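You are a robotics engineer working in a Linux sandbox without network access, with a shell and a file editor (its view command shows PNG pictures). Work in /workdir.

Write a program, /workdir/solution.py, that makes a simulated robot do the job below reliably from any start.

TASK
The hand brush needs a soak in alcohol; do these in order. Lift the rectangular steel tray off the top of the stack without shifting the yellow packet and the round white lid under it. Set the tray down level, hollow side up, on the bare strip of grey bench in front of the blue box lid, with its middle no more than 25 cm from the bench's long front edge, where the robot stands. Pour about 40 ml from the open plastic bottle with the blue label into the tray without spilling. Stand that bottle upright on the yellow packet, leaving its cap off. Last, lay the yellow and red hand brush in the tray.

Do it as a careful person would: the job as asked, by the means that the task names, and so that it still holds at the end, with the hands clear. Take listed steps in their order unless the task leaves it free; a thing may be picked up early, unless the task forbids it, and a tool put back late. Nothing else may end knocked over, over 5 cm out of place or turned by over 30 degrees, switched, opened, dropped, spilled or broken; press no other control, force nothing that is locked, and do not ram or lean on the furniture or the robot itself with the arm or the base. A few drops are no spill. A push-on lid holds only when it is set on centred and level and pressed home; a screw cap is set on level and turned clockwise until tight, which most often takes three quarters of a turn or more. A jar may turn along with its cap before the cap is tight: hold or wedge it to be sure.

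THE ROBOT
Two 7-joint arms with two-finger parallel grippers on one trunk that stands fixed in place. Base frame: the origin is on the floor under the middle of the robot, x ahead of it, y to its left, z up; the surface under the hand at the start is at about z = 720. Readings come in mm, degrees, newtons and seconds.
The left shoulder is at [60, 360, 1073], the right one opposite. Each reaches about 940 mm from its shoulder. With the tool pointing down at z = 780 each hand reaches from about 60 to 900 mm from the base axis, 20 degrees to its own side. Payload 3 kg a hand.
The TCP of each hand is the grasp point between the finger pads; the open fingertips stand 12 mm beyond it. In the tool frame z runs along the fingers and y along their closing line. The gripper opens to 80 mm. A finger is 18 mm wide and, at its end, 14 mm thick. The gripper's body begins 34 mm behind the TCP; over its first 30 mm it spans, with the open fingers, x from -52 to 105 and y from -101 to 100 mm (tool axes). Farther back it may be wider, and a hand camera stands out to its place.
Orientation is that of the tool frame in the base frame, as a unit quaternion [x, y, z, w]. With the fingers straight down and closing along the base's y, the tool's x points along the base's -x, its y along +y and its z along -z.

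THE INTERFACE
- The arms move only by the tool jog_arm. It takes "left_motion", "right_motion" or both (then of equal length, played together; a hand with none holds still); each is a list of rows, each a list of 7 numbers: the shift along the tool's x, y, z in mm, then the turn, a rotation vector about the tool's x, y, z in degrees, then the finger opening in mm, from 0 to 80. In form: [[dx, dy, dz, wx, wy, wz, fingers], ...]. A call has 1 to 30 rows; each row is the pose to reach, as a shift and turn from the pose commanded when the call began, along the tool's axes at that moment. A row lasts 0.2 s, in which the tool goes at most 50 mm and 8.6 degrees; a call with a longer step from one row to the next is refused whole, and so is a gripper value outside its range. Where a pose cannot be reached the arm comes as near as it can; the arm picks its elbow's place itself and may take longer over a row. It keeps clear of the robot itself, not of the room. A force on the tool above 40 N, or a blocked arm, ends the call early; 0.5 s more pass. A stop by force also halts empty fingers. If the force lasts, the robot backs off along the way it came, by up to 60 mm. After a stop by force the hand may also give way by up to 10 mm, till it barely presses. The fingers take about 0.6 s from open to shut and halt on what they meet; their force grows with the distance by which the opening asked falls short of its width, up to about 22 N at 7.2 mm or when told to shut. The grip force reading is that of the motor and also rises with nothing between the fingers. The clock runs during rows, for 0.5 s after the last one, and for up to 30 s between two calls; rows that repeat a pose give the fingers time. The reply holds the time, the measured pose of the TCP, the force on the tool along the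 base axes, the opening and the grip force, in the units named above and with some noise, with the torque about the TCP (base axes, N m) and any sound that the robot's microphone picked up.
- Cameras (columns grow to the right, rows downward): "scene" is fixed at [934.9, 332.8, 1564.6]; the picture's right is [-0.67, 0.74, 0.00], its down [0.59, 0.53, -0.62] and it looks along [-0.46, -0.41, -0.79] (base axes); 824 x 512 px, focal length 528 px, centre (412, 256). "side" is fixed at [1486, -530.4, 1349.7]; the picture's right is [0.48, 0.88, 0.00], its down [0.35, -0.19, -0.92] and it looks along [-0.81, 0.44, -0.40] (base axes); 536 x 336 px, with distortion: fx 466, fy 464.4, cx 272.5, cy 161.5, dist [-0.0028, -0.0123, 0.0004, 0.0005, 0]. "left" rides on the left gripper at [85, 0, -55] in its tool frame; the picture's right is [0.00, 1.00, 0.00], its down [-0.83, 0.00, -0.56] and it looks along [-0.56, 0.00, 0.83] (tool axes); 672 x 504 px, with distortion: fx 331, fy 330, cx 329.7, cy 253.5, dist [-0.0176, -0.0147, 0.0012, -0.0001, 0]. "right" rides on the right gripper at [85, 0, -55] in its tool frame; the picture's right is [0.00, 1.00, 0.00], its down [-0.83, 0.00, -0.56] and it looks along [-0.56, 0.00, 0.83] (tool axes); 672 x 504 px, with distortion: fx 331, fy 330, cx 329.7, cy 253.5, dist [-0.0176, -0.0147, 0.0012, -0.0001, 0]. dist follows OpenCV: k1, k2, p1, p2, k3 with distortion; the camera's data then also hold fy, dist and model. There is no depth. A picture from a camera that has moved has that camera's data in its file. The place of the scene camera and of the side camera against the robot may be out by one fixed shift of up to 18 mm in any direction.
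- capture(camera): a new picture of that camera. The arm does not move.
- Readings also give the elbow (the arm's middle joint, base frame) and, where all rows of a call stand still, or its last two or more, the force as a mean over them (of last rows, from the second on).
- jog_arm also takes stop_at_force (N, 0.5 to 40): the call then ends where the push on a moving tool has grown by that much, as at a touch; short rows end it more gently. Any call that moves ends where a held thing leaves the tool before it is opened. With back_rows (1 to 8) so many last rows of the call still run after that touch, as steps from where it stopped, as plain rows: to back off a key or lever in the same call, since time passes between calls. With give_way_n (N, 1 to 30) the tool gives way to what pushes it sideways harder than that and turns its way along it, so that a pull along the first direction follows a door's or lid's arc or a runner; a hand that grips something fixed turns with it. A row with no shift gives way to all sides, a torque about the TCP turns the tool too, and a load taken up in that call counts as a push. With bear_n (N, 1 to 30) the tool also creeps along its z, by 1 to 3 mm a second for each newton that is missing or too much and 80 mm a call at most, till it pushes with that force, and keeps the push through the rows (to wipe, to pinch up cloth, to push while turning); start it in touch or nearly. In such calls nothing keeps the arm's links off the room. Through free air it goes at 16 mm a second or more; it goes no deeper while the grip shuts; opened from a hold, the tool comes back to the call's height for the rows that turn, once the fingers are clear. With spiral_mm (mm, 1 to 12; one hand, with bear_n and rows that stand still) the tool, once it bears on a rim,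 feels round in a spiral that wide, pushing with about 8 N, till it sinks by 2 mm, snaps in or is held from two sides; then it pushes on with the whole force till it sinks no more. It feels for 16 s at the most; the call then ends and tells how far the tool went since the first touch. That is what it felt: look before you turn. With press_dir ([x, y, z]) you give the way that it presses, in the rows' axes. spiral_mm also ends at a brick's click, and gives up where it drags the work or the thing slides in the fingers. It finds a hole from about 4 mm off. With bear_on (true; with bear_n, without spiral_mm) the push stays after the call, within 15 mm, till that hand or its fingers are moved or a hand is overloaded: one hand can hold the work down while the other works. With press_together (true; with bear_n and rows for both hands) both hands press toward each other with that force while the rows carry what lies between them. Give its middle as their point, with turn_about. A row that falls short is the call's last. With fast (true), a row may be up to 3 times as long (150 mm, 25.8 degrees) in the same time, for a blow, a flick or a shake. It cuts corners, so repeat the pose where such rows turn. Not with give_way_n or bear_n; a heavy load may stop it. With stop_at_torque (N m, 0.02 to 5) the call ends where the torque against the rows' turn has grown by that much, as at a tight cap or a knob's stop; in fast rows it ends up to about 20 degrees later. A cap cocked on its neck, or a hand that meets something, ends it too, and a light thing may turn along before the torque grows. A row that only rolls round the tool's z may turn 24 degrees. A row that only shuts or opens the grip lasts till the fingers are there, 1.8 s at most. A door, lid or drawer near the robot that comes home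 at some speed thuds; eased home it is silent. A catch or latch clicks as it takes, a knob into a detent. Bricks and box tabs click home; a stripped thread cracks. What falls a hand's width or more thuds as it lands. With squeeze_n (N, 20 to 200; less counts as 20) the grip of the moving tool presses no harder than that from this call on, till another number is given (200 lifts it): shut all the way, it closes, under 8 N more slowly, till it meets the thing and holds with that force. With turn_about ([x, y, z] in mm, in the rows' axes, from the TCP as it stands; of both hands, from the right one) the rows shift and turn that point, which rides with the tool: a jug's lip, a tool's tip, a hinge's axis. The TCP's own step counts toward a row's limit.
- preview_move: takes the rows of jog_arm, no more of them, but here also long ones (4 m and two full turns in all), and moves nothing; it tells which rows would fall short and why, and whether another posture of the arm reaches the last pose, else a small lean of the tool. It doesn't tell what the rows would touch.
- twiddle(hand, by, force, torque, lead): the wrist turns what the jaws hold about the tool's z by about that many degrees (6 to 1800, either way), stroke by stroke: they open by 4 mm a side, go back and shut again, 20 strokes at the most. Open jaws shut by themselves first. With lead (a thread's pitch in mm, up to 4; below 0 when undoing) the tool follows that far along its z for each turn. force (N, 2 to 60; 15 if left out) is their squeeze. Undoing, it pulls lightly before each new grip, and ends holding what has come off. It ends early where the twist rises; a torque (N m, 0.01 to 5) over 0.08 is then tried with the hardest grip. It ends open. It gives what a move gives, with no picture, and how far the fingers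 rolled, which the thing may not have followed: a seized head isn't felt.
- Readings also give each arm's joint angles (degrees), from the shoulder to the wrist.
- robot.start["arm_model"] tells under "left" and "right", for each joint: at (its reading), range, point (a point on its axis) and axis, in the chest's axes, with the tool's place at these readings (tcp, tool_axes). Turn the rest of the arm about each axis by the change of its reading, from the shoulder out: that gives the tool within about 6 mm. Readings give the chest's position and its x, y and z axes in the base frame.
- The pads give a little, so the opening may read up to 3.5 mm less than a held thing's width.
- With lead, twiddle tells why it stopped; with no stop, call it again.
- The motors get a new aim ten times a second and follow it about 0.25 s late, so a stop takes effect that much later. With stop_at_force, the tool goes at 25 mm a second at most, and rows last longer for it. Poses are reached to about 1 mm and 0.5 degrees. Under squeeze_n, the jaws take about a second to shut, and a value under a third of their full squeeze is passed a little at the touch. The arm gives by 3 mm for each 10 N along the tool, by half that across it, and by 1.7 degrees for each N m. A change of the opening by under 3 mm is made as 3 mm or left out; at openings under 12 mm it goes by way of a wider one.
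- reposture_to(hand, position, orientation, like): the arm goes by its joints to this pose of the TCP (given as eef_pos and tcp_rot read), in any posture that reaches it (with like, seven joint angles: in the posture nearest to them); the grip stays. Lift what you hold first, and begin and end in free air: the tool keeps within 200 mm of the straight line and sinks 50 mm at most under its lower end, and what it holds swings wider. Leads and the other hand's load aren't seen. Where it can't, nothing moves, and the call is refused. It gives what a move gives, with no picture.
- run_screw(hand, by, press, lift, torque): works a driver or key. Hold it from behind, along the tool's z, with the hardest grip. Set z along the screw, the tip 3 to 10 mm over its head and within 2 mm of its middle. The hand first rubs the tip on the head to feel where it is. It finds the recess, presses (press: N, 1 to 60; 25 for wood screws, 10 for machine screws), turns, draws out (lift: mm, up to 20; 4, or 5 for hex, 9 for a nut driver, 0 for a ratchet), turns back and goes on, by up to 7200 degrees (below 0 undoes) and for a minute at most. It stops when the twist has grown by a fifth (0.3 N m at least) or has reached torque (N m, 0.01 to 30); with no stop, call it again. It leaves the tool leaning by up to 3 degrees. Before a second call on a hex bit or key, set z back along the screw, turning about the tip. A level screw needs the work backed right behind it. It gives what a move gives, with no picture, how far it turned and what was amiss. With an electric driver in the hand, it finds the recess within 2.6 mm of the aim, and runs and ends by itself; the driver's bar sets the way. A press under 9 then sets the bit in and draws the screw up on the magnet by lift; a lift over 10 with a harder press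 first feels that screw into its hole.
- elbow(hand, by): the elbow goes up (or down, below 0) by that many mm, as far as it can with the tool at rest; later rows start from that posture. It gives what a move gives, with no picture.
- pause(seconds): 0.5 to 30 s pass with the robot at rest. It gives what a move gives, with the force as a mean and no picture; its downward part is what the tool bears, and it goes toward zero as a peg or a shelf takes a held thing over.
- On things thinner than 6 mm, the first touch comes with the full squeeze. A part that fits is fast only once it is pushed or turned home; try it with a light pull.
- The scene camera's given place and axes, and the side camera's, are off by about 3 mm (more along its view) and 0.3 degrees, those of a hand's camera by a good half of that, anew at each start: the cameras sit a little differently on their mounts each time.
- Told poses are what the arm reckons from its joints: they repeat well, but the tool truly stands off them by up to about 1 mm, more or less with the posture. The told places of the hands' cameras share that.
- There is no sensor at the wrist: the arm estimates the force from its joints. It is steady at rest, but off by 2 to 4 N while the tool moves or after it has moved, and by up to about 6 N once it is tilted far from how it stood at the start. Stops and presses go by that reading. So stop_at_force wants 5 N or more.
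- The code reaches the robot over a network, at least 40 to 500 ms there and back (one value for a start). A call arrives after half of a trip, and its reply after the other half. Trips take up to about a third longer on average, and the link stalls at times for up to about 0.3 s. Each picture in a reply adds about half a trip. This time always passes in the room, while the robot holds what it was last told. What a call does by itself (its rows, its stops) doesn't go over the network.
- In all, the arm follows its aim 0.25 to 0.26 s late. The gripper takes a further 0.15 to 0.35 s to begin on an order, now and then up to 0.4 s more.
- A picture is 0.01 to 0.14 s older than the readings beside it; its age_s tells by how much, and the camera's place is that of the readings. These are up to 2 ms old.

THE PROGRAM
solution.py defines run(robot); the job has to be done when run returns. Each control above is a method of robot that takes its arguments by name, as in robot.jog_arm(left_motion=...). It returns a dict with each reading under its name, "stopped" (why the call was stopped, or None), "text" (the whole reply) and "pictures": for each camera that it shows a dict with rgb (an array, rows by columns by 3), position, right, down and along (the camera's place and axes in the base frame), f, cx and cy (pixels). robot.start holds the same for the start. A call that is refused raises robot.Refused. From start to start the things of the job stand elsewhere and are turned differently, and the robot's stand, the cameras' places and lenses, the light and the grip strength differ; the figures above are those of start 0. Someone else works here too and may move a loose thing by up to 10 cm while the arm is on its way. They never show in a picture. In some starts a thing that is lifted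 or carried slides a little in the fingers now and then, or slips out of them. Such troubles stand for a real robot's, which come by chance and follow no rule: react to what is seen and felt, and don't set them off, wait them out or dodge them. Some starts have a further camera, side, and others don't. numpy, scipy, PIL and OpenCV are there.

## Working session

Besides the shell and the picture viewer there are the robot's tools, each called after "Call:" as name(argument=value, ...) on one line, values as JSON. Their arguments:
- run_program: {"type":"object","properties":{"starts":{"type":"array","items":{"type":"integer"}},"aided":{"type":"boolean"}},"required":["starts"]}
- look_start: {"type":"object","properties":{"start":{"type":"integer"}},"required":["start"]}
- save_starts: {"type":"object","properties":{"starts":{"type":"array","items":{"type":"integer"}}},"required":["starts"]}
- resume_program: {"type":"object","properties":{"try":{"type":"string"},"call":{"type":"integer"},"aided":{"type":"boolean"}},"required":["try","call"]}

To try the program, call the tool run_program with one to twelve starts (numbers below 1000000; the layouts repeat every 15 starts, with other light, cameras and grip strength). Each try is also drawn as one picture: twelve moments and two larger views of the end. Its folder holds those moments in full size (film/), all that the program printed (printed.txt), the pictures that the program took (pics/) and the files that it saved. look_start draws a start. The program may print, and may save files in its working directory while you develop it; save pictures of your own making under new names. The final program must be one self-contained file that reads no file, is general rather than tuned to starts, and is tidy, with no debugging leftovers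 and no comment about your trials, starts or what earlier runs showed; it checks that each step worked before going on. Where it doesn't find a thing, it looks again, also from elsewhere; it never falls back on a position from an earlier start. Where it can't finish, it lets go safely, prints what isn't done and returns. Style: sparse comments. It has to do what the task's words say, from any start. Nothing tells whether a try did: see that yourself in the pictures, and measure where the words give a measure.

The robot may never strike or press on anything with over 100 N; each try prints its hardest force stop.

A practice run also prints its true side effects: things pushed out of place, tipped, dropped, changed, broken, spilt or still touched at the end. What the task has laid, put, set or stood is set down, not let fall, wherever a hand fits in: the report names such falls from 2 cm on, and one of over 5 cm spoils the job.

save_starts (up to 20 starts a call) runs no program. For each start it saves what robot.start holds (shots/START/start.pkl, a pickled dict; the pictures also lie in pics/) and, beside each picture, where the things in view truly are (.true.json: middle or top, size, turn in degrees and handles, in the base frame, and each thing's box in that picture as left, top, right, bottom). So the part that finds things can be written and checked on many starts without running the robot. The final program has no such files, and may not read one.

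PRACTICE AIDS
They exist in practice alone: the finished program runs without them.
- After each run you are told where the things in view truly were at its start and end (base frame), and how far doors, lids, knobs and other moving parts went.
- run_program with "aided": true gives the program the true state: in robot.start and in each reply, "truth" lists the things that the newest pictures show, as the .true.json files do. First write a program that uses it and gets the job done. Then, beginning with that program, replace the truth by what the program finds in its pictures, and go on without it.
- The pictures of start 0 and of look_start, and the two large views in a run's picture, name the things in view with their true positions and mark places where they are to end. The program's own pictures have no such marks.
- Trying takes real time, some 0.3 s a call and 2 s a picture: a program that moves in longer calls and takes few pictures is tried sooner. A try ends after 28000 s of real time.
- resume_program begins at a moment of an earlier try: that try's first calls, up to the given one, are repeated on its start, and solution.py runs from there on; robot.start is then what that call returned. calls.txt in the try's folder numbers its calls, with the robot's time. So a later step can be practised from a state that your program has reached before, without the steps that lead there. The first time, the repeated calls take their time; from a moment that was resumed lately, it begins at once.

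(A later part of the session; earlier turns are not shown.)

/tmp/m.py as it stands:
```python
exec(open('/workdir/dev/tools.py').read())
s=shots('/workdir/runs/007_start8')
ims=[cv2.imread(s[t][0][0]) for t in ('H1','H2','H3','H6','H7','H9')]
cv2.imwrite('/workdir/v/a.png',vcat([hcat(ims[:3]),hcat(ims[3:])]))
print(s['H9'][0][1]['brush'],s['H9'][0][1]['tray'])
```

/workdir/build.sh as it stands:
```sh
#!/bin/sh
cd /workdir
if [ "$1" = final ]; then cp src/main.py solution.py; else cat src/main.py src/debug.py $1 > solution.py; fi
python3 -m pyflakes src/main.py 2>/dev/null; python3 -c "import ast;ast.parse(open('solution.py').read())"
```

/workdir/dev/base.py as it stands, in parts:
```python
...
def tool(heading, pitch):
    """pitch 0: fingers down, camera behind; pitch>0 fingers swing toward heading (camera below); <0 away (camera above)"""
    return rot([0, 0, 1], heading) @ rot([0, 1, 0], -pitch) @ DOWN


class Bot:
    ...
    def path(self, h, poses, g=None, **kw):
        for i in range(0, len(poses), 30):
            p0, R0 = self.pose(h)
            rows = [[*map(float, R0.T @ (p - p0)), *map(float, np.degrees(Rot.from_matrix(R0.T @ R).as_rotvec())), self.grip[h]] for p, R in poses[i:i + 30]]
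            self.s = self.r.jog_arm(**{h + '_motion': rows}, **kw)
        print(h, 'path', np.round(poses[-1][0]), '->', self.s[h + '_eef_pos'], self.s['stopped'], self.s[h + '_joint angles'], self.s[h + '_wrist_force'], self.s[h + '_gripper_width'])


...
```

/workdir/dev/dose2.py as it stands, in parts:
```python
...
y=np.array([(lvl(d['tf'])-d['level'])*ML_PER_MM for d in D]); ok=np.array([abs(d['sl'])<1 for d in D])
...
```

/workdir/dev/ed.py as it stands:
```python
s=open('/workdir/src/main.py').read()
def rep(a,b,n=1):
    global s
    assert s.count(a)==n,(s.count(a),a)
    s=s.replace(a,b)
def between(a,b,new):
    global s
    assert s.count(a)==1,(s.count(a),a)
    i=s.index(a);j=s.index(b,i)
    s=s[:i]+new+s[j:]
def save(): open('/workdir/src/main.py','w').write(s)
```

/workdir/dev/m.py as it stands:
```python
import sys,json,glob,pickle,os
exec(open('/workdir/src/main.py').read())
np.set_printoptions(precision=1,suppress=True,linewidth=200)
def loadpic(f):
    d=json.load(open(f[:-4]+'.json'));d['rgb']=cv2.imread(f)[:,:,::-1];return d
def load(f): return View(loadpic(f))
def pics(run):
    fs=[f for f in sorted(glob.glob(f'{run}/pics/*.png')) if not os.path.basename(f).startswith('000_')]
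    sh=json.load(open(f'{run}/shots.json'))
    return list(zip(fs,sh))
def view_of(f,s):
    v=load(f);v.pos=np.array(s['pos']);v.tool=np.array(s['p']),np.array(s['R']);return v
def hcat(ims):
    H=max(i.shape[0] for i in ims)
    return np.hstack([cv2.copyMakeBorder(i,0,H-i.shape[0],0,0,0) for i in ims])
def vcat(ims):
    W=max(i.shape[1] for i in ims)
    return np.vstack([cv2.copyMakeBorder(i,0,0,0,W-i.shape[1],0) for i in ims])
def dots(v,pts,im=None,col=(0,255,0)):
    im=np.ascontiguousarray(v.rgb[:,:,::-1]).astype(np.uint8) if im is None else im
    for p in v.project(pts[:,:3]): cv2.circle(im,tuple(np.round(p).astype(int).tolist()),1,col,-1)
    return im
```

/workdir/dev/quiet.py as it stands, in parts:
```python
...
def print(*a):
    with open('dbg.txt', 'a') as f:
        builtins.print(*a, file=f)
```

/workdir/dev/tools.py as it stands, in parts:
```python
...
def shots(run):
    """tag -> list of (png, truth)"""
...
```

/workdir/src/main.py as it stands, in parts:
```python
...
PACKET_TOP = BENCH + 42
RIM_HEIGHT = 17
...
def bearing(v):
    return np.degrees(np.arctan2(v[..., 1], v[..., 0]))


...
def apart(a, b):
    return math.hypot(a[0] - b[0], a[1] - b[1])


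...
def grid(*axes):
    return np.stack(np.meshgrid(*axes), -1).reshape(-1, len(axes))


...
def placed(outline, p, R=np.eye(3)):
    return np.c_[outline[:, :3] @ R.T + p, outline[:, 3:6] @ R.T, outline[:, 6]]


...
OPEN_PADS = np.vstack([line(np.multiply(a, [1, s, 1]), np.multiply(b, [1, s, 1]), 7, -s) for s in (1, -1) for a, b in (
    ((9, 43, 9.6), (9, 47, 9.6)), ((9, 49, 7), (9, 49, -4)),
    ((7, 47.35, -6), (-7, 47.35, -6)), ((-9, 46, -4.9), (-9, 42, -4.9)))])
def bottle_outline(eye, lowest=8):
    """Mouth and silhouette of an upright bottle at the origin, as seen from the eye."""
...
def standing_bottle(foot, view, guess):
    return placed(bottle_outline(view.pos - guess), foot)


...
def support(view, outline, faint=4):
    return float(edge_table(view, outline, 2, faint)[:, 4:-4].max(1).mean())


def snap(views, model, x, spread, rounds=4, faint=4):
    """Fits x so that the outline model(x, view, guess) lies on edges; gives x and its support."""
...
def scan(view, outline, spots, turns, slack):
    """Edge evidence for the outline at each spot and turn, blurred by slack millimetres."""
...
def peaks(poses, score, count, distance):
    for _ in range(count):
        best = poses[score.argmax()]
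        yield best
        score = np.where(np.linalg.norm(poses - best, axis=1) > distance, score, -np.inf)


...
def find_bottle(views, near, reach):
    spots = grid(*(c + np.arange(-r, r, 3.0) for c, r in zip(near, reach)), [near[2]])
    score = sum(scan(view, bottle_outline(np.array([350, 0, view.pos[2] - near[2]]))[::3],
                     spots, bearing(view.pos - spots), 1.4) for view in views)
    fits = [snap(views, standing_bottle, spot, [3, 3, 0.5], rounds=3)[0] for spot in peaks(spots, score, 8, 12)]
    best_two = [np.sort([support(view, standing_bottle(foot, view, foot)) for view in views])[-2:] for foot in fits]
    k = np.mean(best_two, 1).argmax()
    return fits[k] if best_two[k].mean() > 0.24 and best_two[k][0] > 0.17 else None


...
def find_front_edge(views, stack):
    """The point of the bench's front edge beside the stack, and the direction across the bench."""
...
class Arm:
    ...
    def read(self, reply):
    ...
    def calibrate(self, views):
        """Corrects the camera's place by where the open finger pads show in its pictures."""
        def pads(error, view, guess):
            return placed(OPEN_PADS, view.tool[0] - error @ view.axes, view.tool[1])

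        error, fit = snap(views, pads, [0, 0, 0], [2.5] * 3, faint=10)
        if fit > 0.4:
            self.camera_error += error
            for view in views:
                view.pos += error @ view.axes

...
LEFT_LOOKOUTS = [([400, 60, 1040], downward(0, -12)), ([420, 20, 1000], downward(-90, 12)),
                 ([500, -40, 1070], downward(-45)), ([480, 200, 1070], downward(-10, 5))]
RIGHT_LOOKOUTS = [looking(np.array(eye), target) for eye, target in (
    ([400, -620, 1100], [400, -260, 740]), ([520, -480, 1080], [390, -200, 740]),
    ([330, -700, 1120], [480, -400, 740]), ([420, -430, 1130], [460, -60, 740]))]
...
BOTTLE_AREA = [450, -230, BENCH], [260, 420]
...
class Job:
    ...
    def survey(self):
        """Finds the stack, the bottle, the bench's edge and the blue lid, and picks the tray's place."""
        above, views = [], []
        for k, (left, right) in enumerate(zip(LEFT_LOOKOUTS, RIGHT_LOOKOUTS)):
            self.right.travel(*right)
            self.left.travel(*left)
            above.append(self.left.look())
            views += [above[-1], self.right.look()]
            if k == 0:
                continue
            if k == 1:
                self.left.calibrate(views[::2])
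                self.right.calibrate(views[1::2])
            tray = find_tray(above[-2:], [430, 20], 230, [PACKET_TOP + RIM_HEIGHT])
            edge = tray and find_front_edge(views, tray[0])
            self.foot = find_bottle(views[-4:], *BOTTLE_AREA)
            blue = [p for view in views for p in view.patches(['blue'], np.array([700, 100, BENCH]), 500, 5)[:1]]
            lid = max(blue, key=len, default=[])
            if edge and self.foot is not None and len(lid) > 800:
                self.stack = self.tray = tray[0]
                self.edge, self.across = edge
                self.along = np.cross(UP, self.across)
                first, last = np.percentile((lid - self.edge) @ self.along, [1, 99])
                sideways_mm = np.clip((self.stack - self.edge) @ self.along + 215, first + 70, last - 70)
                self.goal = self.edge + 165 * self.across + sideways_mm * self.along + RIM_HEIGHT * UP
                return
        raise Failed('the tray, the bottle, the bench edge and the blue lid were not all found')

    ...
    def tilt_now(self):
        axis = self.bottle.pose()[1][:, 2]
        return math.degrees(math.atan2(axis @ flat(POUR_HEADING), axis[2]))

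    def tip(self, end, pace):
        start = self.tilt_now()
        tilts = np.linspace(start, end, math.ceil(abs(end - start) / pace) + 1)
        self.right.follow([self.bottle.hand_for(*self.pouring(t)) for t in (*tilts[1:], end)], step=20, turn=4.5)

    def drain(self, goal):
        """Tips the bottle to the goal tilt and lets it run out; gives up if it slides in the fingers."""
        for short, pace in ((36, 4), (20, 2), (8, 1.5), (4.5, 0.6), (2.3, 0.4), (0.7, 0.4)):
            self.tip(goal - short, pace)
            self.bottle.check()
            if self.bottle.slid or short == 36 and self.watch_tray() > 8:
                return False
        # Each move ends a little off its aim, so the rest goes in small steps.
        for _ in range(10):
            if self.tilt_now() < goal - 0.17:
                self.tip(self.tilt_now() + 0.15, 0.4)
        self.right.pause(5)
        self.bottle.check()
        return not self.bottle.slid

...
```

View /tmp/o.png

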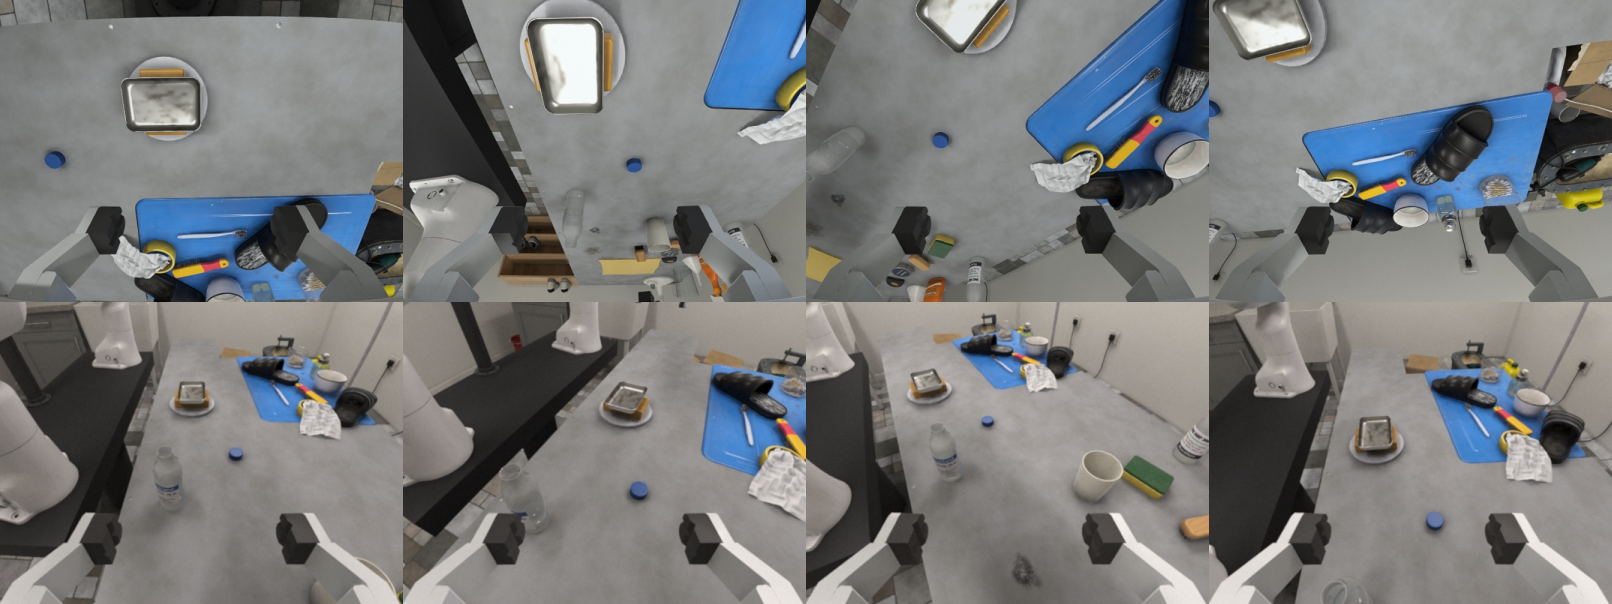

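```bash
cd /workdir; grep -h 'snap calibrate' runs/0[2-3]*/dbg.txt | sed 's/.*calibrate (//' | python3 -c "
import sys,numpy as np
D=[eval('('+l) for l in sys.stdin]
e=np.array([d[0] for d in D]);f=np.array([d[1] for d in D])
print(len(f),'fit pct',np.percentile(f,[0,2,5,10,25,50,75,100]));print('err sd',e.std(0),'mean',e.mean(0),'max',np.abs(e).max(0))
print(sorted([(round(a,2),np.round(b,1).tolist()) for a,b in zip(f,e)])[:14])
"
for k in approach_bottle check stand_bottle place_tray carry_tray; do echo $k; grep -h "snap $k" runs/0[2-3]*/dbg.txt | sed 's/.*, \([0-9.]*\))$/\1/' | python3 -c "
import sys,numpy as np
f=np.array([float(l) for l in sys.stdin]);print(len(f),np.histogram(f,np.arange(0,.8,.03))[0])"; done
cat runs/036_start104/pics/003_left.json; cat dev/par.py; ls runs/036_start104/film | head -20
```

```text
196 fit pct [0.3   0.339 0.37  0.39  0.42  0.47  0.53  0.68 ]
err sd [1.39164426 1.23233803 2.18695993] mean [0.01867347 0.07663265 0.53418367] max [3.91 3.81 6.5 ]
[(np.float64(0.3), [-0.7, 0.7, -3.5]), (np.float64(0.3), [0.5, -1.5, -0.1]), (np.float64(0.33), [-0.6, -1.0, 2.3]), (np.float64(0.33), [-0.1, 0.1, 2.1]), (np.float64(0.34), [-2.9, -0.7, -2.5]), (np.float64(0.36), [-1.4, 2.0, -1.1]), (np.float64(0.36), [-1.4, 2.0, -1.0]), (np.float64(0.36), [-0.5, -0.5, 1.3]), (np.float64(0.36), [-0.4, -1.2, -2.5]), (np.float64(0.37), [-1.0, 0.4, -0.5]), (np.float64(0.37), [0.6, -0.5, -2.1]), (np.float64(0.37), [1.2, -0.6, -1.5]), (np.float64(0.38), [-0.3, -0.1, -2.1]), (np.float64(0.38), [0.2, -1.5, 2.0])]
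approach_bottle
1005 [  0   0   2   2   2   0   0   0   0   3  24  79 136 182 205 159 109  40
  34  15   9   1   3   0   0   0]
check
1683 [  0   0   3  10   1   2   0   2   0   0   1  14 123 216 218 153 235 278
 267 120  28  11   1   0   0   0]
stand_bottle
77 [ 0  0  0  0  0  0  0  0  0  0  0  4 18 17 20 10  6  2  0  0  0  0  0  0
  0  0]
place_tray
88 [ 0  0  0  0  0  0  0  1  5  4  8 13 12 14 10  4  2  9  6  0  0  0  0  0
  0  0]
carry_tray
109 [ 1  1  1  0  0  0  0  0  0  0  0  0  0  0  0  0  0  1  4  9 21 30 27 14
  0  0]
{"position": [328.2, 58.1, 1110.7], "right": [-0.002, 1.0, 0.0003], "down": [0.9265, 0.0017, 0.3763], "along": [0.3763, 0.0011, -0.9265], "f": 331.0, "cx": 329.7, "cy": 253.5, "fy": 330.0, "dist": [-0.0176, -0.0147, 0.0012, -0.0001, 0], "model": "radial", "age_s": 0.048}exec(open('/workdir/dev/m.py').read())
for run in sys.argv[1:]:
    P=pics(run)
    t=open(run+'/dbg.txt').read()
    import re
    for k,(f,sh) in enumerate(P):
        if 'take_brush' in sh['who'] and 'locate_brush' in P[k-1][1]['who']:
            m=re.search(r'pic %d left\n  > find_brush \(\[(.*?)\]'%k,t)
            if not m: continue
            near=np.array(eval(m.group(1)))
            first=view_of(*P[k-1]); g,h=find_brush(first,near,220)
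            out=[]
            for j in (k,k+1):
                if j<len(P) and 'take_brush' in P[j][1]['who']:
                    view=view_of(*P[j]); found=find_brush(view,g,160)
                    if not found: out.append('none');continue
                    rays=np.array([(p-v.pos)/(p-v.pos)[2] for p,v in ((g,first),(found[0],view))])
                    split=rays[0]-rays[1]; rise=split@(found[0]-g)/(split@split+0.02)
                    res=found[0]+rise*rays[1]-g-rise*rays[0]
                    # colour of the head's middle line
                    pts=found[0]+grid(np.arange(35,90,2.0),np.arange(-8,9,2.0))@np.array([found[1],np.cross(UP,found[1])])
                    y=sample(view.coloured(['yellow']),view.project(pts)).mean()
                    out.append('split %s d %s rise %.1f res %s dh %.3f yellow %.2f'%(np.round(split[:2],2).tolist(),np.round(found[0]-g,1)[:2].tolist(),rise,np.round(res[:2],1).tolist(),found[1]@h,y))
            print(run[5:],g[:2],' | '.join(out))
00_0s.png
01_15s.png
02_27s.png
03_37s.png
04_49s.png
05_61s.png
06_82s.png
07_96s.png
08_108s.png
09_124s.png
10_141s.png
11_153s.png
```

```bash
cd /workdir; ls shots | tr '\n' ' '; python3 - <<'E'
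import json,glob
f=sorted(glob.glob('/workdir/shots/13/pics/*.true.json'))
print(f)
d=json.load(open(f[0])); print(str(d)[:1500])
E
cat runs/033_start90/pics/000_left.json; ls runs/033_start90/pics | head -20
```

```text
0 1 10 11 12 13 14 15 16 17 18 19 2 3 4 5 6 7 8 9 ['/workdir/shots/13/pics/000_left.true.json', '/workdir/shots/13/pics/000_right.true.json', '/workdir/shots/13/pics/000_scene.true.json', '/workdir/shots/13/pics/000_side.true.json']
{'time_s': 0.0, 'things': [{'name': 'steel dish for used swabs', 'centre': [380.0, 0.0, 771.0], 'size': [130.0, 90.0, 18.0], 'yaw': -90.0, 'tilt': 0, 'foot_top_z': [762.0, 780.0]}, {'name': 'bench front', 'top': [378.0, 170.0, 720.0], 'size': [1280.0, 260.0], 'yaw': -90.0}, {'name': 'alcohol refill bottle', 'centre': [346.0, -385.0, 795.0], 'size': [54.0, 53.0, 150.0], 'yaw': -36.0, 'tilt': 0, 'foot_top_z': [720.0, 870.0]}, {'name': 'yellow taped packet', 'centre': [380.0, 0.0, 747.0], 'size': [75.0, 115.0, 30.0], 'yaw': -90.0, 'tilt': 0, 'foot_top_z': [732.0, 762.0]}, {'name': 'yellow hand brush', 'centre': [820.0, 62.0, 732.0], 'size': [155.0, 32.0, 24.0], 'yaw': -73.0, 'tilt': 0, 'foot_top_z': [720.0, 744.0], 'box': [207, 215, 307, 257]}, {'name': 'blue screw cap', 'centre': [500.0, -250.0, 728.0], 'size': [35.0, 35.0, 17.0], 'yaw': -90.0, 'tilt': 0, 'foot_top_z': [720.0, 737.0]}, {'name': 'black right sandal', 'centre': [716.0, 259.0, 760.0], 'size': [270.0, 108.0, 79.0], 'yaw': 136.0, 'tilt': 0, 'foot_top_z': [720.0, 799.0], 'box': [317, 73, 491, 240]}, {'name': 'pale blue toothbrush', 'centre': [715.0, 91.0, 727.0], 'size': [177.0, 12.0, 15.0], 'yaw': 95.0, 'tilt': 0, 'foot_top_z': [720.0, 735.0], 'box': [207, 154, 337, 174]}, {'name': 'white wipe', 'centre': [775.0, -91.0, 750.0], 'corners': [[805.0, -38.0, 745.0], [765.0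, -16.0, 748.0], [708.0, -155.0, 721.0], [822.0, -179.0, 720.0]], 'top_z': 772.0, 'own_corners': [[769.0, -13.0, 747.0], [708.0, -155.0, 721.0], [822.
{"position": [417.7, 187.5, 1125.4], "right": [0.0031, 1.0, 0.0005], "down": [0.828, -0.0028, 0.5607], "along": [0.5607, -0.0013, -0.828], "f": 331.0, "cx": 329.7, "cy": 253.5, "fy": 330.0, "dist": [-0.0176, -0.0147, 0.0012, -0.0001, 0], "model": "radial", "age_s": 0.04}000_left.json
000_left.png
000_right.json
000_right.png
000_scene.json
000_scene.png
000_side.json
000_side.png
003_left.json
003_left.png
004_right.json
004_right.png
008_left.json
008_left.png
009_right.json
009_right.png
012_left.json
012_left.png
013_right.json
013_right.png
```

```bash
cd /workdir; cat > dev/surv.py <<'E'
exec(open('/workdir/dev/m.py').read())
def truth(start):
    d=json.load(open(f'/workdir/shots/{start%15}/pics/000_scene.true.json'))
    T={t['name']:t for t in d['things']}
    return np.array([*T['alcohol refill bottle']['centre'][:2],720.]),np.array([*T['steel dish for used swabs']['centre'][:2],779.])
def surveys():
    out={}
    for r in sorted(glob.glob('/workdir/runs/0*')):
        k=int(os.path.basename(r)[:3])
        if k in (30,31) or not os.path.exists(r+'/shots.json'): continue
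        P=pics(r)
        if len(P)<4 or any('survey' not in s['who'] for f,s in P[:4]): continue
        if max(np.linalg.norm(np.array(P[i][1]['p'])-l[0]) for i,l in enumerate((LEFT_LOOKOUTS[0],RIGHT_LOOKOUTS[0],LEFT_LOOKOUTS[1],RIGHT_LOOKOUTS[1])))>8: continue
        out[int(r.split('start')[1])]=r
    return out
def raw_views(r,n=4):
    V=[]
    for f,s in pics(r)[:n]:
        v=load(f);v.tool=np.array(s['p']),np.array(s['R']);V.append(v)
    return V
def calib(views):
    def pads(error, view, guess): return placed(OPEN_PADS, view.tool[0] - error @ view.axes, view.tool[1])
    return snap(views, pads, [0, 0, 0], [2.5] * 3, faint=10)
E
cat > /tmp/c.py <<'E'
exec(open('/workdir/dev/surv.py').read())
from multiprocessing import Pool
cv2.setNumThreads(1)
def one(item):
    st,r=item
    V=raw_views(r);B,T=truth(st)
    cal=[calib(V[0::2]),calib(V[1::2])]
    res=dict(st=st,cal=cal)
    # offset of the tray rim in each picture without and with calibration
    d=[]
    for use in (0,1):
        for k,v in enumerate(V):
            if use: v.pos+=cal[k%2][0]@v.axes
        x,f=snap(V[0::2],posed_rim,[*T,-90,0,0],[3,3,3,1,.5,.5],faint=10)
        d.append((x[:3]-T,f))
    res['tray']=d
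    near,reach=BOTTLE_AREA
    spots = grid(*(c + np.arange(-r, r, 3.0) for c, r in zip(near, reach)), [near[2]])
    score=sum(scan(view, bottle_outline(np.array([350, 0, view.pos[2] - near[2]]))[::3], spots, bearing(view.pos - spots), 1.4) for view in V)
    C=[]
    for spot in peaks(spots,score,8,12):
        foot=snap(V,standing_bottle,spot,[3,3,.5],rounds=3)[0]
        joint=[support(v,standing_bottle(foot,v,foot)) for v in V]
        own=[snap([v],standing_bottle,foot,[1.5,1.5,1.5],rounds=2) for v in V]
        C.append(dict(foot=foot,err=apart(foot,B),scan=float(score[np.all(spots==spot,1)][0]),joint=joint,own=[o[1] for o in own],shift=[np.linalg.norm(o[0]-foot) for o in own]))
    res['C']=C
    return res
S=surveys();print(len(S),sorted(S))
with Pool(2) as p: R=p.map(one,sorted(S.items()))
pickle.dump(R,open('/tmp/surv.pkl','wb'))
E
export OMP_NUM_THREADS=1 OPENBLAS_NUM_THREADS=1; time python3 /tmp/c.py
```

```text
68 [20, 21, 22, 23, 24, 26, 27, 29, 30, 31, 32, 33, 34, 35, 36, 37, 38, 39, 40, 41, 43, 44, 45, 46, 47, 48, 49, 50, 51, 52, 53, 54, 55, 56, 57, 58, 59, 60, 61, 62, 63, 64, 65, 66, 67, 68, 69, 70, 71, 72, 73, 74, 75, 76, 77, 83, 95, 98, 102, 103, 104, 105, 106, 107, 108, 109, 110, 111]
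real	2m10.119s
user	3m59.236s
sys	0m6.283s
```

```bash
cd /workdir; cat > /tmp/d.py <<'E'
import pickle,numpy as np
np.set_printoptions(precision=2,suppress=True,linewidth=200)
R=pickle.load(open('/tmp/surv.pkl','rb'))
print('tray err without/with calibration by fit')
for lo,hi in((0,.36),(.36,.4),(.4,.45),(.45,1)):
    s=[r for r in R if lo<=r['cal'][0][1]<hi]
    if s: print(lo,hi,len(s),[np.sqrt(np.mean([r['tray'][u][0]**2 for r in s],0)) for u in(0,1)])
def b2(x): return np.sort(x)[-2:]
for name,f in (('joint mean2',lambda c:b2(c['joint']).mean()),('joint 2nd',lambda c:b2(c['joint'])[0]),('own mean2',lambda c:b2(c['own']).mean()),('own 2nd',lambda c:b2(c['own'])[0]),('own sum',lambda c:np.mean(c['own'])),('scan',lambda c:c['scan'])):
    t=[max([f(c) for c in r['C'] if c['err']<10],default=-1) for r in R]
    n=[max([f(c) for c in r['C'] if c['err']>25],default=-1) for r in R]
    print(name,'\n true',np.sort(t)[:12],np.median(t),'\n false',np.sort(n)[::-1][:12],np.median(n),'\n least margin',np.sort(np.array(t)-n)[:6])
for r in R:
    c=max(r['C'],key=lambda c:b2(c['own']).mean())
    if b2(c['joint']).mean()<.3 or c['err']>4: print(r['st'],'err %.1f'%c['err'],np.array(c['joint']),np.array(c['own']),np.array(c['shift']),[round(x[1],2) for x in r['cal']])
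E
python3 /tmp/d.py
```

```text
tray err without/with calibration by fit
0 0.36 5 [array([0.94, 0.96, 2.18]), array([0.93, 0.65, 2.34])]
0.36 0.4 10 [array([1.66, 1.1 , 1.96]), array([1.09, 0.43, 1.61])]
0.4 0.45 20 [array([1.44, 1.21, 2.22]), array([0.85, 0.83, 1.49])]
0.45 1 33 [array([1.34, 1.46, 3.22]), array([0.62, 0.72, 1.5 ])]
joint mean2 
 true [0.28 0.28 0.28 0.29 0.29 0.29 0.29 0.3  0.31 0.31 0.31 0.32] 0.3707257327157266 
 false [0.24 0.24 0.24 0.24 0.23 0.23 0.23 0.23 0.23 0.23 0.23 0.23] 0.1992756494181176 
 least margin [0.06 0.08 0.09 0.09 0.09 0.1 ]
joint 2nd 
 true [0.19 0.23 0.24 0.26 0.26 0.26 0.26 0.26 0.27 0.28 0.28 0.28] 0.3501990344912219 
 false [0.23 0.23 0.23 0.23 0.23 0.22 0.22 0.22 0.22 0.22 0.22 0.22] 0.16748255136613718 
 least margin [0.01 0.08 0.08 0.09 0.09 0.09]
own mean2 
 true [0.31 0.31 0.31 0.32 0.32 0.33 0.33 0.34 0.35 0.35 0.35 0.35] 0.40712351777110156 
 false [0.29 0.28 0.26 0.26 0.25 0.25 0.25 0.24 0.24 0.24 0.24 0.24] 0.22048992973468276 
 least margin [0.08 0.1  0.1  0.11 0.11 0.11]
own 2nd 
 true [0.28 0.28 0.29 0.3  0.3  0.3  0.3  0.31 0.31 0.31 0.32 0.32] 0.37702566326873277 
 false [0.24 0.23 0.23 0.23 0.23 0.23 0.23 0.23 0.23 0.22 0.22 0.22] 0.1849877430063256 
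 least margin [0.07 0.07 0.08 0.11 0.11 0.12]
own sum 
 true [0.21 0.22 0.23 0.24 0.24 0.24 0.25 0.25 0.25 0.26 0.26 0.26] 0.29869567165100475 
 false [0.18 0.17 0.17 0.17 0.17 0.17 0.17 0.17 0.17 0.17 0.17 0.17] 0.15750484605478024 
 least margin [0.05 0.06 0.07 0.08 0.09 0.09]
scan 
 true [0.72 0.73 0.75 0.84 0.86 0.88 0.88 0.89 0.9  0.93 0.95 0.95] 1.193573857867035 
 false [0.58 0.57 0.56 0.56 0.55 0.54 0.53 0.52 0.52 0.52 0.52 0.51] 0.4786003552483623 
 least margin [0.21 0.22 0.24 0.33 0.38 0.38]
34 err 1.1 [0.17 0.29 0.2  0.26] [0.16 0.32 0.26 0.3 ] [ 2.31  5.22 13.85  6.46] [np.float64(0.43), np.float64(0.45)]
58 err 1.8 [0.   0.21 0.32 0.24] [0.   0.29 0.45 0.26] [ 0.92  9.14 11.61  1.38] [np.float64(0.43), np.float64(0.48)]
64 err 1.1 [0.15 0.32 0.23 0.26] [0.19 0.43 0.25 0.33] [ 2.06 11.92  0.69  9.47] [np.float64(0.49), np.float64(0.41)]
74 err 1.8 [0.1  0.34 0.17 0.23] [0.11 0.36 0.17 0.31] [3.06 8.32 8.95 9.23] [np.float64(0.42), np.float64(0.33)]
95 err 1.7 [0.   0.32 0.22 0.27] [0.   0.34 0.22 0.28] [7.41 5.58 1.34 1.6 ] [np.float64(0.39), np.float64(0.58)]
102 err 0.1 [0.04 0.26 0.24 0.31] [0.05 0.26 0.33 0.3 ] [15.73  0.77  3.49  1.57] [np.float64(0.45), np.float64(0.4)]
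103 err 1.5 [0.   0.19 0.23 0.18] [0.   0.33 0.45 0.21] [ 0.92 10.91  8.34  3.11] [np.float64(0.37), np.float64(0.59)]
109 err 0.2 [0.22 0.32 0.21 0.26] [0.21 0.38 0.27 0.31] [5.73 8.83 1.81 9.47] [np.float64(0.61), np.float64(0.45)]
```

```bash
cd /workdir; cp src/main.py src/main_v7.py; cat > /tmp/e.py <<'E'
exec(open('/workdir/dev/ed.py').read())
rep('''    fits = [snap(views, standing_bottle, spot, [3, 3, 0.5], rounds=3)[0] for spot in peaks(spots, score, 8, 12)]
    best_two = [np.sort([support(view, standing_bottle(foot, view, foot)) for view in views])[-2:] for foot in fits]
    k = np.mean(best_two, 1).argmax()
    return fits[k] if best_two[k].mean() > 0.24 and best_two[k][0] > 0.17 else None
''','''    for spot in peaks(spots, score, 8, 12):
        foot = snap(views, standing_bottle, spot, [3, 3, 0.5], rounds=3)[0]
        # Two views have to show it; they may disagree by a few millimetres, so each is fitted alone.
        if sum(snap([view], standing_bottle, foot, [1.5] * 3, rounds=3)[1] > 0.255 for view in views) > 1:
            return foot
    return None
''')
rep('''        if fit > 0.4:
            self.camera_error''','''        if fit > 0.3:
            self.camera_error''')
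rep('''        above, views = [], []
''','''        above, views, tray = [], [], None
''')
rep('''[PACKET_TOP + RIM_HEIGHT])
            edge = tray and find_front_edge(views, tray[0])
            self.foot = find_bottle(views[-4:], *BOTTLE_AREA)
''','''[PACKET_TOP + RIM_HEIGHT]) or tray
            edge = tray and find_front_edge(views, tray[0])
            if self.foot is None:
                self.foot = find_bottle(views[-4:], *BOTTLE_AREA)
''')
save()
E
python3 /tmp/e.py; cat > /tmp/c2.py <<'E'
exec(open('/workdir/dev/surv.py').read())
from multiprocessing import Pool
import time
cv2.setNumThreads(1)
_s=snap;log=[]
def snap(views,*a,**k):
    r=_s(views,*a,**k)
    if len(views)==1: log.append(round(float(r[1]),2))
    return r
def one(item):
    st,r=item
    V=raw_views(r);B,T=truth(st)
    for h in(0,1):
        e,f=calib(V[h::2])
        if f>.3:
            for v in V[h::2]: v.pos+=e@v.axes
    log.clear();t=time.time()
    foot=find_bottle(V,*BOTTLE_AREA);l=list(log);t=time.time()-t
    # the same without the bottle: only candidates far from it
    log.clear();near,reach=BOTTLE_AREA
    spots = grid(*(c + np.arange(-r, r, 3.0) for c, r in zip(near, reach)), [near[2]])
    score=sum(scan(view, bottle_outline(np.array([350, 0, view.pos[2] - near[2]]))[::3], spots, bearing(view.pos - spots), 1.4) for view in V)
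    score[np.linalg.norm(spots-B,axis=1)<40]=-9
    fs=[]
    for spot in peaks(spots,score,8,12):
        ft=_s(V,standing_bottle,spot,[3,3,.5],rounds=3)[0]
        if apart(ft,B)>25: fs.append((sorted(_s([v],standing_bottle,ft,[1.5]*3,rounds=3)[1] for v in V)[-2],np.round(ft[:2]-T[:2]).tolist()))
    return st,None if foot is None else round(apart(foot,B),1),l,round(t,1),max(fs)
with Pool(2) as p: R=p.map(one,sorted(surveys().items()))
for r in R:
    if r[1] is None or r[1]>2.5 or len(r[2])>4 or sorted(r[2])[-2]<.31: print(r)
print('err max',max(r[1] or 99 for r in R),'time',np.mean([r[3] for r in R]))
print('false',sorted([(round(float(r[4][0]),2),r[4][1],r[0]) for r in R])[::-1][:8])
E
export OMP_NUM_THREADS=1 OPENBLAS_NUM_THREADS=1; time python3 /tmp/c2.py
```

```text
(21, 2.6, [0.37, 0.36, 0.39, 0.37], 1.5, (np.float64(0.2288956912815528), [9.0, 37.0]))
(34, 1.1, [0.16, 0.33, 0.27, 0.29], 1.5, (np.float64(0.13819468544232663), [-68.0, -24.0]))
(43, 1.2, [0.0, 0.3, 0.43, 0.22], 1.6, (np.float64(0.22482240397852896), [8.0, 36.0]))
(58, 1.8, [0.0, 0.3, 0.44, 0.27], 1.5, (np.float64(0.20335927020205513), [15.0, 26.0]))
(59, 1.7, [0.11, 0.35, 0.24, 0.28], 1.7, (np.float64(0.14847485477322547), [-98.0, -323.0]))
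(67, 3.0, [0.34, 0.39, 0.38, 0.34], 1.6, (np.float64(0.22522806706044993), [10.0, 36.0]))
(74, 1.7, [0.12, 0.35, 0.17, 0.3], 1.5, (np.float64(0.12711650065810864), [-68.0, -32.0]))
(95, 1.7, [0.0, 0.34, 0.21, 0.28], 1.6, (np.float64(0.2079305017078657), [8.0, 36.0]))
(98, 3.5, [0.07, 0.39, 0.33, 0.39], 1.5, (np.float64(0.17247135181776532), [-102.0, -326.0]))
(102, 0.1, [0.05, 0.26, 0.35, 0.3], 1.6, (np.float64(0.16781439085991073), [9.0, 51.0]))
(104, 0.4, [0.12, 0.35, 0.28, 0.29], 1.4, (np.float64(0.12717927712056135), [-67.0, -246.0]))
err max 3.5 time 1.5441176470588236
false [(0.24, [9.0, 32.0], 50), (0.23, [10.0, 36.0], 67), (0.23, [9.0, 37.0], 21), (0.23, [9.0, 36.0], 111), (0.23, [9.0, 36.0], 105), (0.23, [9.0, 36.0], 52), (0.23, [9.0, 36.0], 30), (0.23, [9.0, 33.0], 33)]
real	2m55.655s
user	5m24.580s
sys	0m7.787s
```

```bash
cd /workdir; cat > /tmp/c3.py <<'E'
exec(open('/workdir/dev/m.py').read())
import re
from multiprocessing import Pool
cv2.setNumThreads(1)
_s=snap;log=[]
def snap(views,*a,**k):
    r=_s(views,*a,**k)
    if len(views)==1: log.append(round(float(r[1]),2))
    return r
J=[]
for r in sorted(glob.glob('runs/0[2-3]*')):
    if not os.path.exists(r+'/shots.json'): continue
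    try: P=pics(r)
    except Exception: continue
    t=open(r+'/dbg.txt').read()
    for m in re.finditer(r'pic (\d+) right\n  > find_bottle (.*)',t):
        k=int(m.group(1))-1
        if k<len(P) and 'locate_bottle' in P[k][1]['who']:
            idx=[i for i in (k-2,k-1,k) if 'locate_bottle' in P[i][1]['who']]
            J.append((r,[P[i] for i in idx],eval(m.group(2))))
def one(j):
    r,P,old=j
    V=[view_of(*p) for p in P];log.clear()
    near=np.array(old)+[30,-20,0] if old else None
    if old: near[2]=720 if old[2]<740 else 762
    f=find_bottle(V,*((near,[150,150]) if old else BOTTLE_AREA))
    return r[5:],len(V),old,None if f is None else np.round(f,1).tolist(),list(log)
print(len(J))
with Pool(2) as p:
    for x in p.map(one,J): print(*x)
E
export OMP_NUM_THREADS=1 OPENBLAS_NUM_THREADS=1; time python3 /tmp/c3.py | cut -c1-200
```

```text
23
020_start21 2 [396.97, -126.41, 720.6] [397.1, -126.4, 720.6] [0.3, 0.38]
020_start29 2 [475.51, -199.41, 718.58] [475.4, -198.9, 718.5] [0.53, 0.34]
020_start30 2 [276.53, -197.43, 722.08] [276.1, -196.9, 721.4] [0.36, 0.3]
020_start32 2 [407.98, -253.62, 718.71] [408.3, -254.3, 719.4] [0.38, 0.49]
020_start38 2 [371.56, -258.53, 718.84] [371.1, -258.0, 718.1] [0.48, 0.47]
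020_start41 2 [410.62, -200.42, 717.71] [410.9, -200.5, 717.9] [0.32, 0.36]
022_start44 2 [456.69, -297.09, 718.85] [456.6, -297.0, 718.7] [0.36, 0.4]
023_start45 2 [274.8, -192.86, 719.24] [274.4, -191.8, 718.8] [0.4, 0.38]
023_start46 2 [383.23, -71.99, 716.42] [383.2, -72.6, 716.7] [0.43, 0.3]
023_start47 2 [390.93, -249.65, 719.13] [391.0, -249.7, 719.0] [0.38, 0.34]
023_start48 2 [484.69, -343.46, 717.07] [484.5, -343.9, 717.5] [0.47, 0.46]
024_start29 2 [465.24, -187.31, 718.31] [465.1, -187.5, 718.6] [0.44, 0.37]
024_start30 2 [275.96, -196.18, 721.17] [275.8, -195.6, 721.3] [0.36, 0.3]
024_start49 2 [515.94, 29.19, 718.39] [515.7, 29.5, 718.1] [0.43, 0.38]
024_start50 2 [397.93, -350.29, 718.92] [397.7, -349.8, 718.5] [0.44, 0.42]
024_start51 2 [374.57, -129.52, 720.48] [374.5, -129.7, 720.6] [0.32, 0.39]
024_start52 2 None None [0.12, 0.2, 0.12, 0.19, 0.09, 0.19, 0.08, 0.25, 0.09, 0.18, 0.07, 0.18, 0.14, 0.18, 0.08, 0.21]
024_start52 3 None None [0.06, 0.19, 0.05, 0.08, 0.18, 0.06, 0.14, 0.18, 0.1, 0.09, 0.18, 0.08, 0.11, 0.2, 0.04, 0.1, 0.19, 0.1, 0.09, 0.19, 0.1, 0.08, 0.19, 0.05]
024_start52 3 None None [0.16, 0.07, 0.11, 0.2, 0.1, 0.11, 0.0, 0.0, 0.2, 0.2, 0.08, 0.1, 0.17, 0.1, 0.09, 0.21, 0.07, 0.12, 0.0, 0.0, 0.21, 0.14, 0.06, 0.12]
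024_start52 3 None None [0.07, 0.06, 0.11, 0.0, 0.2, 0.1, 0.08, 0.11, 0.13, 0.06, 0.08, 0.09, 0.12, 0.08, 0.14, 0.1, 0.11, 0.06, 0.1, 0.11, 0.11, 0.08, 0.09, 0.1]
024_start52 3 None None [0.23, 0.08, 0.12, 0.11, 0.08, 0.16, 0.18, 0.05, 0.12, 0.19, 0.08, 0.1, 0.11, 0.08, 0.11, 0.06, 0.11, 0.08, 0.13, 0.08, 0.11, 0.2, 0.13, 0.18]
024_start52 3 None None [0.1, 0.1, 0.12, 0.08, 0.14, 0.19, 0.1, 0.1, 0.11, 0.11, 0.08, 0.14, 0.08, 0.12, 0.14, 0.07, 0.12, 0.15, 0.14, 0.09, 0.1, 0.07, 0.11, 0.11]
024_start53 2 [400.51, -237.65, 722.3] [400.7, -238.0, 722.7] [0.38, 0.47]
real	0m10.499s
user	0m18.809s
sys	0m0.631s
```

```bash
cd /workdir; grep -n -A12 'def drain' src/main_v6.py; cat >> /tmp/h.py <<'E'
E
cat dev/dose2.py > /tmp/h.py; cat >> /tmp/h.py <<'E'
print(np.histogram(y[ok],np.arange(-9,10,1.0)))
import itertools
for k,g in itertools.groupby(zip(D,y,ok),key=lambda z:z[0]['run'][:3]):
    g=[z for z in g if z[2]]
    if g: print(k,' '.join('%.1f(%.1f)'%(e,-d['prev']) for d,e,_ in g))
E
python3 /tmp/h.py
```

```text
872:    def drain(self, goal):
873-        """Tips the bottle to the goal tilt and lets it run out; gives up if it slides in the fingers."""
874-        for short, pace in ((36, 4), (20, 2), (8, 1.5), (4.5, 0.6), (2.3, 0.4), (0.7, 0.4), (0.15, 0.4), (0, 0.4)):
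875-            if goal - short > self.tilt_now() + 0.15:
876-                self.tip(goal - short, pace)
877-                self.bottle.check()
878-            if self.bottle.slid or short == 36 and self.watch_tray() > 8:
879-                return False
880-        self.right.pause(5)
881-        self.bottle.check()
882-        return not self.bottle.slid
883-
884-    def settled_signs(self):
93 83 res mean -0.16 sd 2.51; slid: [-7.0, 1.0, 2.0, -3.0, 3.0, -2.0, -2.0, 2.0, 4.0, -1.0]
c -0.16±0.28 tf -0.04±0.16 sd 2.54
c -0.16±0.27 sl 2.09±1.26 sd 2.50
c -0.16±0.28 prev 0.39±0.85 sd 2.53
c -0.16±0.28 prev2 0.15±0.33 sd 2.53
c -0.16±0.28 dur 0.10±0.17 sd 2.53
c -0.16±0.27 tilted -3.36±2.17 sd 2.50
c -0.16±0.28 up -25.45±24.06 sd 2.52
c -0.16±0.28 dx 0.36±0.30 sd 2.52
c -0.16±0.28 dy 0.14±0.27 sd 2.53
c -0.16±0.28 dz -0.32±0.40 sd 2.53
c -0.16±0.28 roll 0.38±0.80 sd 2.53
c -0.16±0.28 tf 0.03±0.18 sl 2.93±1.93 prev 0.19±1.10 prev2 0.35±0.49 dur 0.13±0.21 tilted -1.94±2.41 dx 0.48±0.43 dz 0.70±0.79 sd 2.55
{30: [2.2, 0.2, 1.3], 32: [0.5, 0.8], 38: [-1.8, -0.3], 40: [2.6, -1.9], 41: [1.5, -0.2], 43: [0.2, 1.1], 29: [0.8, -1.6], 60: [2.6, -0.2], 71: [-3.5, -2.4], 73: [-2.6, -2.5], 75: [4.4, 0.5], 77: [2.0, 3.2], 95: [-0.6, 4.0], 98: [-0.1, 3.1]}
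(array([ 0,  0,  0,  1,  3, 10,  9,  8, 13,  9,  9, 13,  4,  4,  0,  0,  0,  0]), array([-9., -8., -7., -6., -5., -4., -3., -2., -1.,  0.,  1.,  2.,  3.,  4.,  5.,  6.,  7.,  8.,  9.]))
014 2.2(1.0)
015 3.3(0.6) 0.5(0.7) -0.7(0.2) -0.0(0.5) -1.8(0.6) 2.6(-0.0) 1.5(1.0) 0.2(0.2)
016 1.4(0.5)
017 2.9(0.7) -0.8(0.4) -0.3(0.9) -1.9(0.7)
020 1.8(0.5) -1.5(1.0) 0.8(-0.0) 0.2(1.0) 0.8(0.3) -0.3(0.9) -0.2(0.6)
023 -3.3(0.8) -2.6(0.7) 4.4(-0.0)
024 -1.6(0.8) 1.3(0.6) 1.1(0.6) -3.0(0.2)
028 -0.3(0.7) -3.1(0.3) -4.0(0.9) 2.3(0.3) -1.9(0.9) 1.8(0.7) 2.6(0.7) 0.4(0.6) 2.9(0.6) -2.4(-0.0) 2.3(0.5) -0.9(0.1)
029 -0.6(0.5) 4.0(1.1) -2.2(0.7) 2.3(0.4) -3.5(0.4) 1.0(0.5) -2.6(0.4) 3.7(0.5) 4.4(0.2) 1.8(0.6) 2.0(1.3)
030 -3.2(0.9) -0.1(0.7) -3.7(1.1) -3.8(0.8) -3.5(0.6) -2.1(0.0) -1.9(0.6) -1.1(0.6)
031 -3.3(1.0) -4.3(1.0) 2.8(1.0) 0.5(1.1) -1.6(1.0) -4.6(1.0)
034 -0.1(1.0)
035 -0.2(-0.0) -2.4(0.5) -2.5(0.4) 0.5(0.6) 3.2(-0.1) 2.0(0.5) 4.0(1.3) 3.1(1.0)
036 2.2(0.0) -3.8(0.4) 1.9(0.7) 2.4(0.5) 2.8(0.5) -2.9(0.4) -5.8(0.4) -0.2(0.7) -4.4(0.3)
```

```bash
cd /workdir; python3 - <<'E'
import re,glob,numpy as np
rows={}
for r in sorted(glob.glob('runs/02[89]*')+glob.glob('runs/03[0156]*')):
    try:t=open(r+'/dbg.txt').read()
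    except OSError: continue
    s=[list(map(float,x)) for x in re.findall(r'tilt (\S+) hand (\S+) slide (\S+) -> (\S+)',t)]
    e=[]
    for a,b in zip(s,s[1:]):
        if a[3]>30 and abs(a[2]-b[2])<.01:
            e.append((round(a[3]-a[0],1),round(b[0]-a[3],2)))
    if r[5:8] in('029','036'): print(r[5:],e)
    for d,x in e: rows.setdefault(int(np.digitize(d,[.3,1,2,3,6,14,25])),[]).append(x)
for k in sorted(rows): print(k,len(rows[k]),'%.2f %.2f'%(np.mean(rows[k]),np.std(rows[k])))
E
```

```text
029_start66 [(50.1, 0.19), (15.8, -0.04), (12.0, -0.35), (3.8, 0.31), (1.9, -0.46), (2.1, 0.21), (0.3, 0.13)]
029_start67 [(46.6, -0.12), (16.1, 0.03), (12.0, 0.36), (3.1, -0.27), (2.5, 0.2), (1.4, -0.33), (0.9, 0.2)]
029_start68 [(49.8, -0.23), (16.2, -0.16), (12.2, 0.07), (3.4, -0.2), (2.4, 0.22), (1.4, 0.11), (0.4, 0.13)]
029_start69 [(50.0, 0.13), (15.9, 0.25), (11.8, -0.41), (3.9, 0.13), (2.1, -0.06), (1.7, -0.12), (0.7, -0.05), (0.2, 0.51)]
029_start70 [(48.8, 0.08), (15.9, -0.18), (12.2, 0.08), (3.4, -0.39), (2.6, 0.39), (1.2, -0.14), (0.7, -0.02), (0.2, 0.19)]
029_start71 [(47.6, -0.05), (16.1, -0.02), (12.0, -0.01), (3.5, 0.28), (1.9, -0.07), (1.7, -0.08), (0.6, -0.21), (0.4, 0.05)]
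029_start72 [(47.1, 0.08), (15.9, -0.09), (12.1, 0.13), (3.4, -0.19), (2.4, -0.14), (1.7, 0.16), (0.4, -0.13), (0.3, 0.19)]
029_start73 [(48.4, -0.22), (16.2, -0.15), (12.1, 0.05), (3.4, 0.15), (2.0, -0.1), (1.7, 0.19), (0.4, 0.01)]
029_start74 [(48.1, -0.12), (16.1, 0.1), (11.9, -0.15), (3.7, 0.35), (1.9, -0.31), (1.9, 0.15), (0.4, -0.25), (0.4, 0.06)]
029_start75 [(50.6, -0.09), (16.1, 0.18), (11.8, -0.18), (3.7, 0.06), (2.1, -0.13), (1.7, 0.07), (0.5, -0.02), (0.2, -0.02)]
029_start76 [(49.4, -0.13), (16.1, 0.17), (11.8, 0.17), (3.3, -0.04), (2.2, -0.19), (1.8, -0.05), (0.6, 0.03)]
029_start77 [(47.5, -0.08), (16.1, 0.16), (11.8, -0.3), (3.8, 0.15), (2.0, -0.15), (1.8, -0.26), (0.8, 0.47)]
036_start102 [(50.9, -0.16), (16.2, 0.0), (12.0, -0.1), (3.6, 0.09), (2.1, 0.15), (1.5, -0.11), (0.1, -0.1), (0.1, -0.15), (0.1, 0.42), (0.2, -0.1)]
036_start103 []
036_start104 [(47.5, -0.35), (16.4, 0.6), (11.4, -0.41), (3.9, 0.08), (2.1, -0.01), (1.6, 0.18), (0.2, -0.15), (0.2, 0.22)]
036_start105 [(47.6, -0.07), (16.1, -0.03), (12.0, 0.18), (3.3, -0.35), (2.5, 0.07), (1.5, 0.16), (0.1, -0.15), (0.1, -0.15), (0.1, 0.57)]
036_start106 [(49.9, 0.07), (15.9, 0.13), (11.9, -0.12), (3.6, 0.12), (2.1, -0.12), (1.7, 0.02), (0.2, 0.1), (0.2, -0.13), (0.2, 0.05), (0.2, -0.15), (0.2, -0.15), (0.2, 0.31)]
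036_start107 [(48.7, 0.13), (48.8, 0.21), (15.8, -0.26), (12.3, 0.35), (3.2, -0.37), (2.6, 0.09), (1.5, 0.03), (0.1, -0.15), (0.1, 0.16), (0.1, -0.14), (0.2, -0.1), (0.2, 0.31)]
036_start108 [(51.8, 0.18), (15.8, 0.09), (11.9, 0.08), (3.4, -0.59), (2.8, 0.29), (1.3, 0.29), (0.1, -0.15), (0.1, -0.15), (0.1, -0.15), (0.1, 0.27)]
036_start109 [(50.6, -0.12), (16.1, 0.2), (11.8, 0.0), (3.5, -0.12), (2.3, 0.26), (1.3, -0.42), (0.2, 0.1), (0.2, 0.17), (0.1, -0.15), (0.1, 0.16), (0.2, -0.15), (0.2, 0.21)]
036_start110 [(49.1, 0.04), (16.0, 0.02), (12.0, -0.07), (3.6, 0.12), (2.1, 0.07), (1.5, 0.02), (0.1, -0.25), (0.2, 0.31), (0.2, -0.1), (0.2, -0.31), (0.1, 0.52)]
036_start111 [(50.1, -0.5), (16.5, 0.56), (11.4, -0.1), (3.6, -0.11), (2.3, 0.0), (1.6, 0.04), (0.2, 0.16), (0.2, -0.15), (0.2, -0.25), (0.1, 0.15)]
0 48 0.02 0.23
1 65 0.04 0.21
2 69 -0.04 0.21
3 62 0.05 0.18
4 65 -0.04 0.21
5 65 -0.01 0.20
6 65 0.05 0.21
7 67 -0.04 0.20
```

```bash
cd /workdir; cat > /tmp/e.py <<'E'
exec(open('/workdir/dev/ed.py').read())
rep('''(4.5, 0.6), (2.3, 0.4), (0.7, 0.4)):''','''(3, 0.8), (0, 0.6)):''')
rep('''        # Each move ends a little off its aim, so the rest goes in small steps.
        for _ in range(10):
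            if self.tilt_now() < goal - 0.17:
                self.tip(self.tilt_now() + 0.15, 0.4)
''','')
save()
E
python3 /tmp/e.py; grep -n -A12 'def drain' src/main.py; ./build.sh
```

```text
875:    def drain(self, goal):
876-        """Tips the bottle to the goal tilt and lets it run out; gives up if it slides in the fingers."""
877-        for short, pace in ((36, 4), (20, 2), (8, 1.5), (3, 0.8), (0, 0.6)):
878-            self.tip(goal - short, pace)
879-            self.bottle.check()
880-            if self.bottle.slid or short == 36 and self.watch_tray() > 8:
881-                return False
882-        self.right.pause(5)
883-        self.bottle.check()
884-        return not self.bottle.slid
885-
886-    def settled_signs(self):
887-        """Holds the bottle upright and looks at its level."""
```

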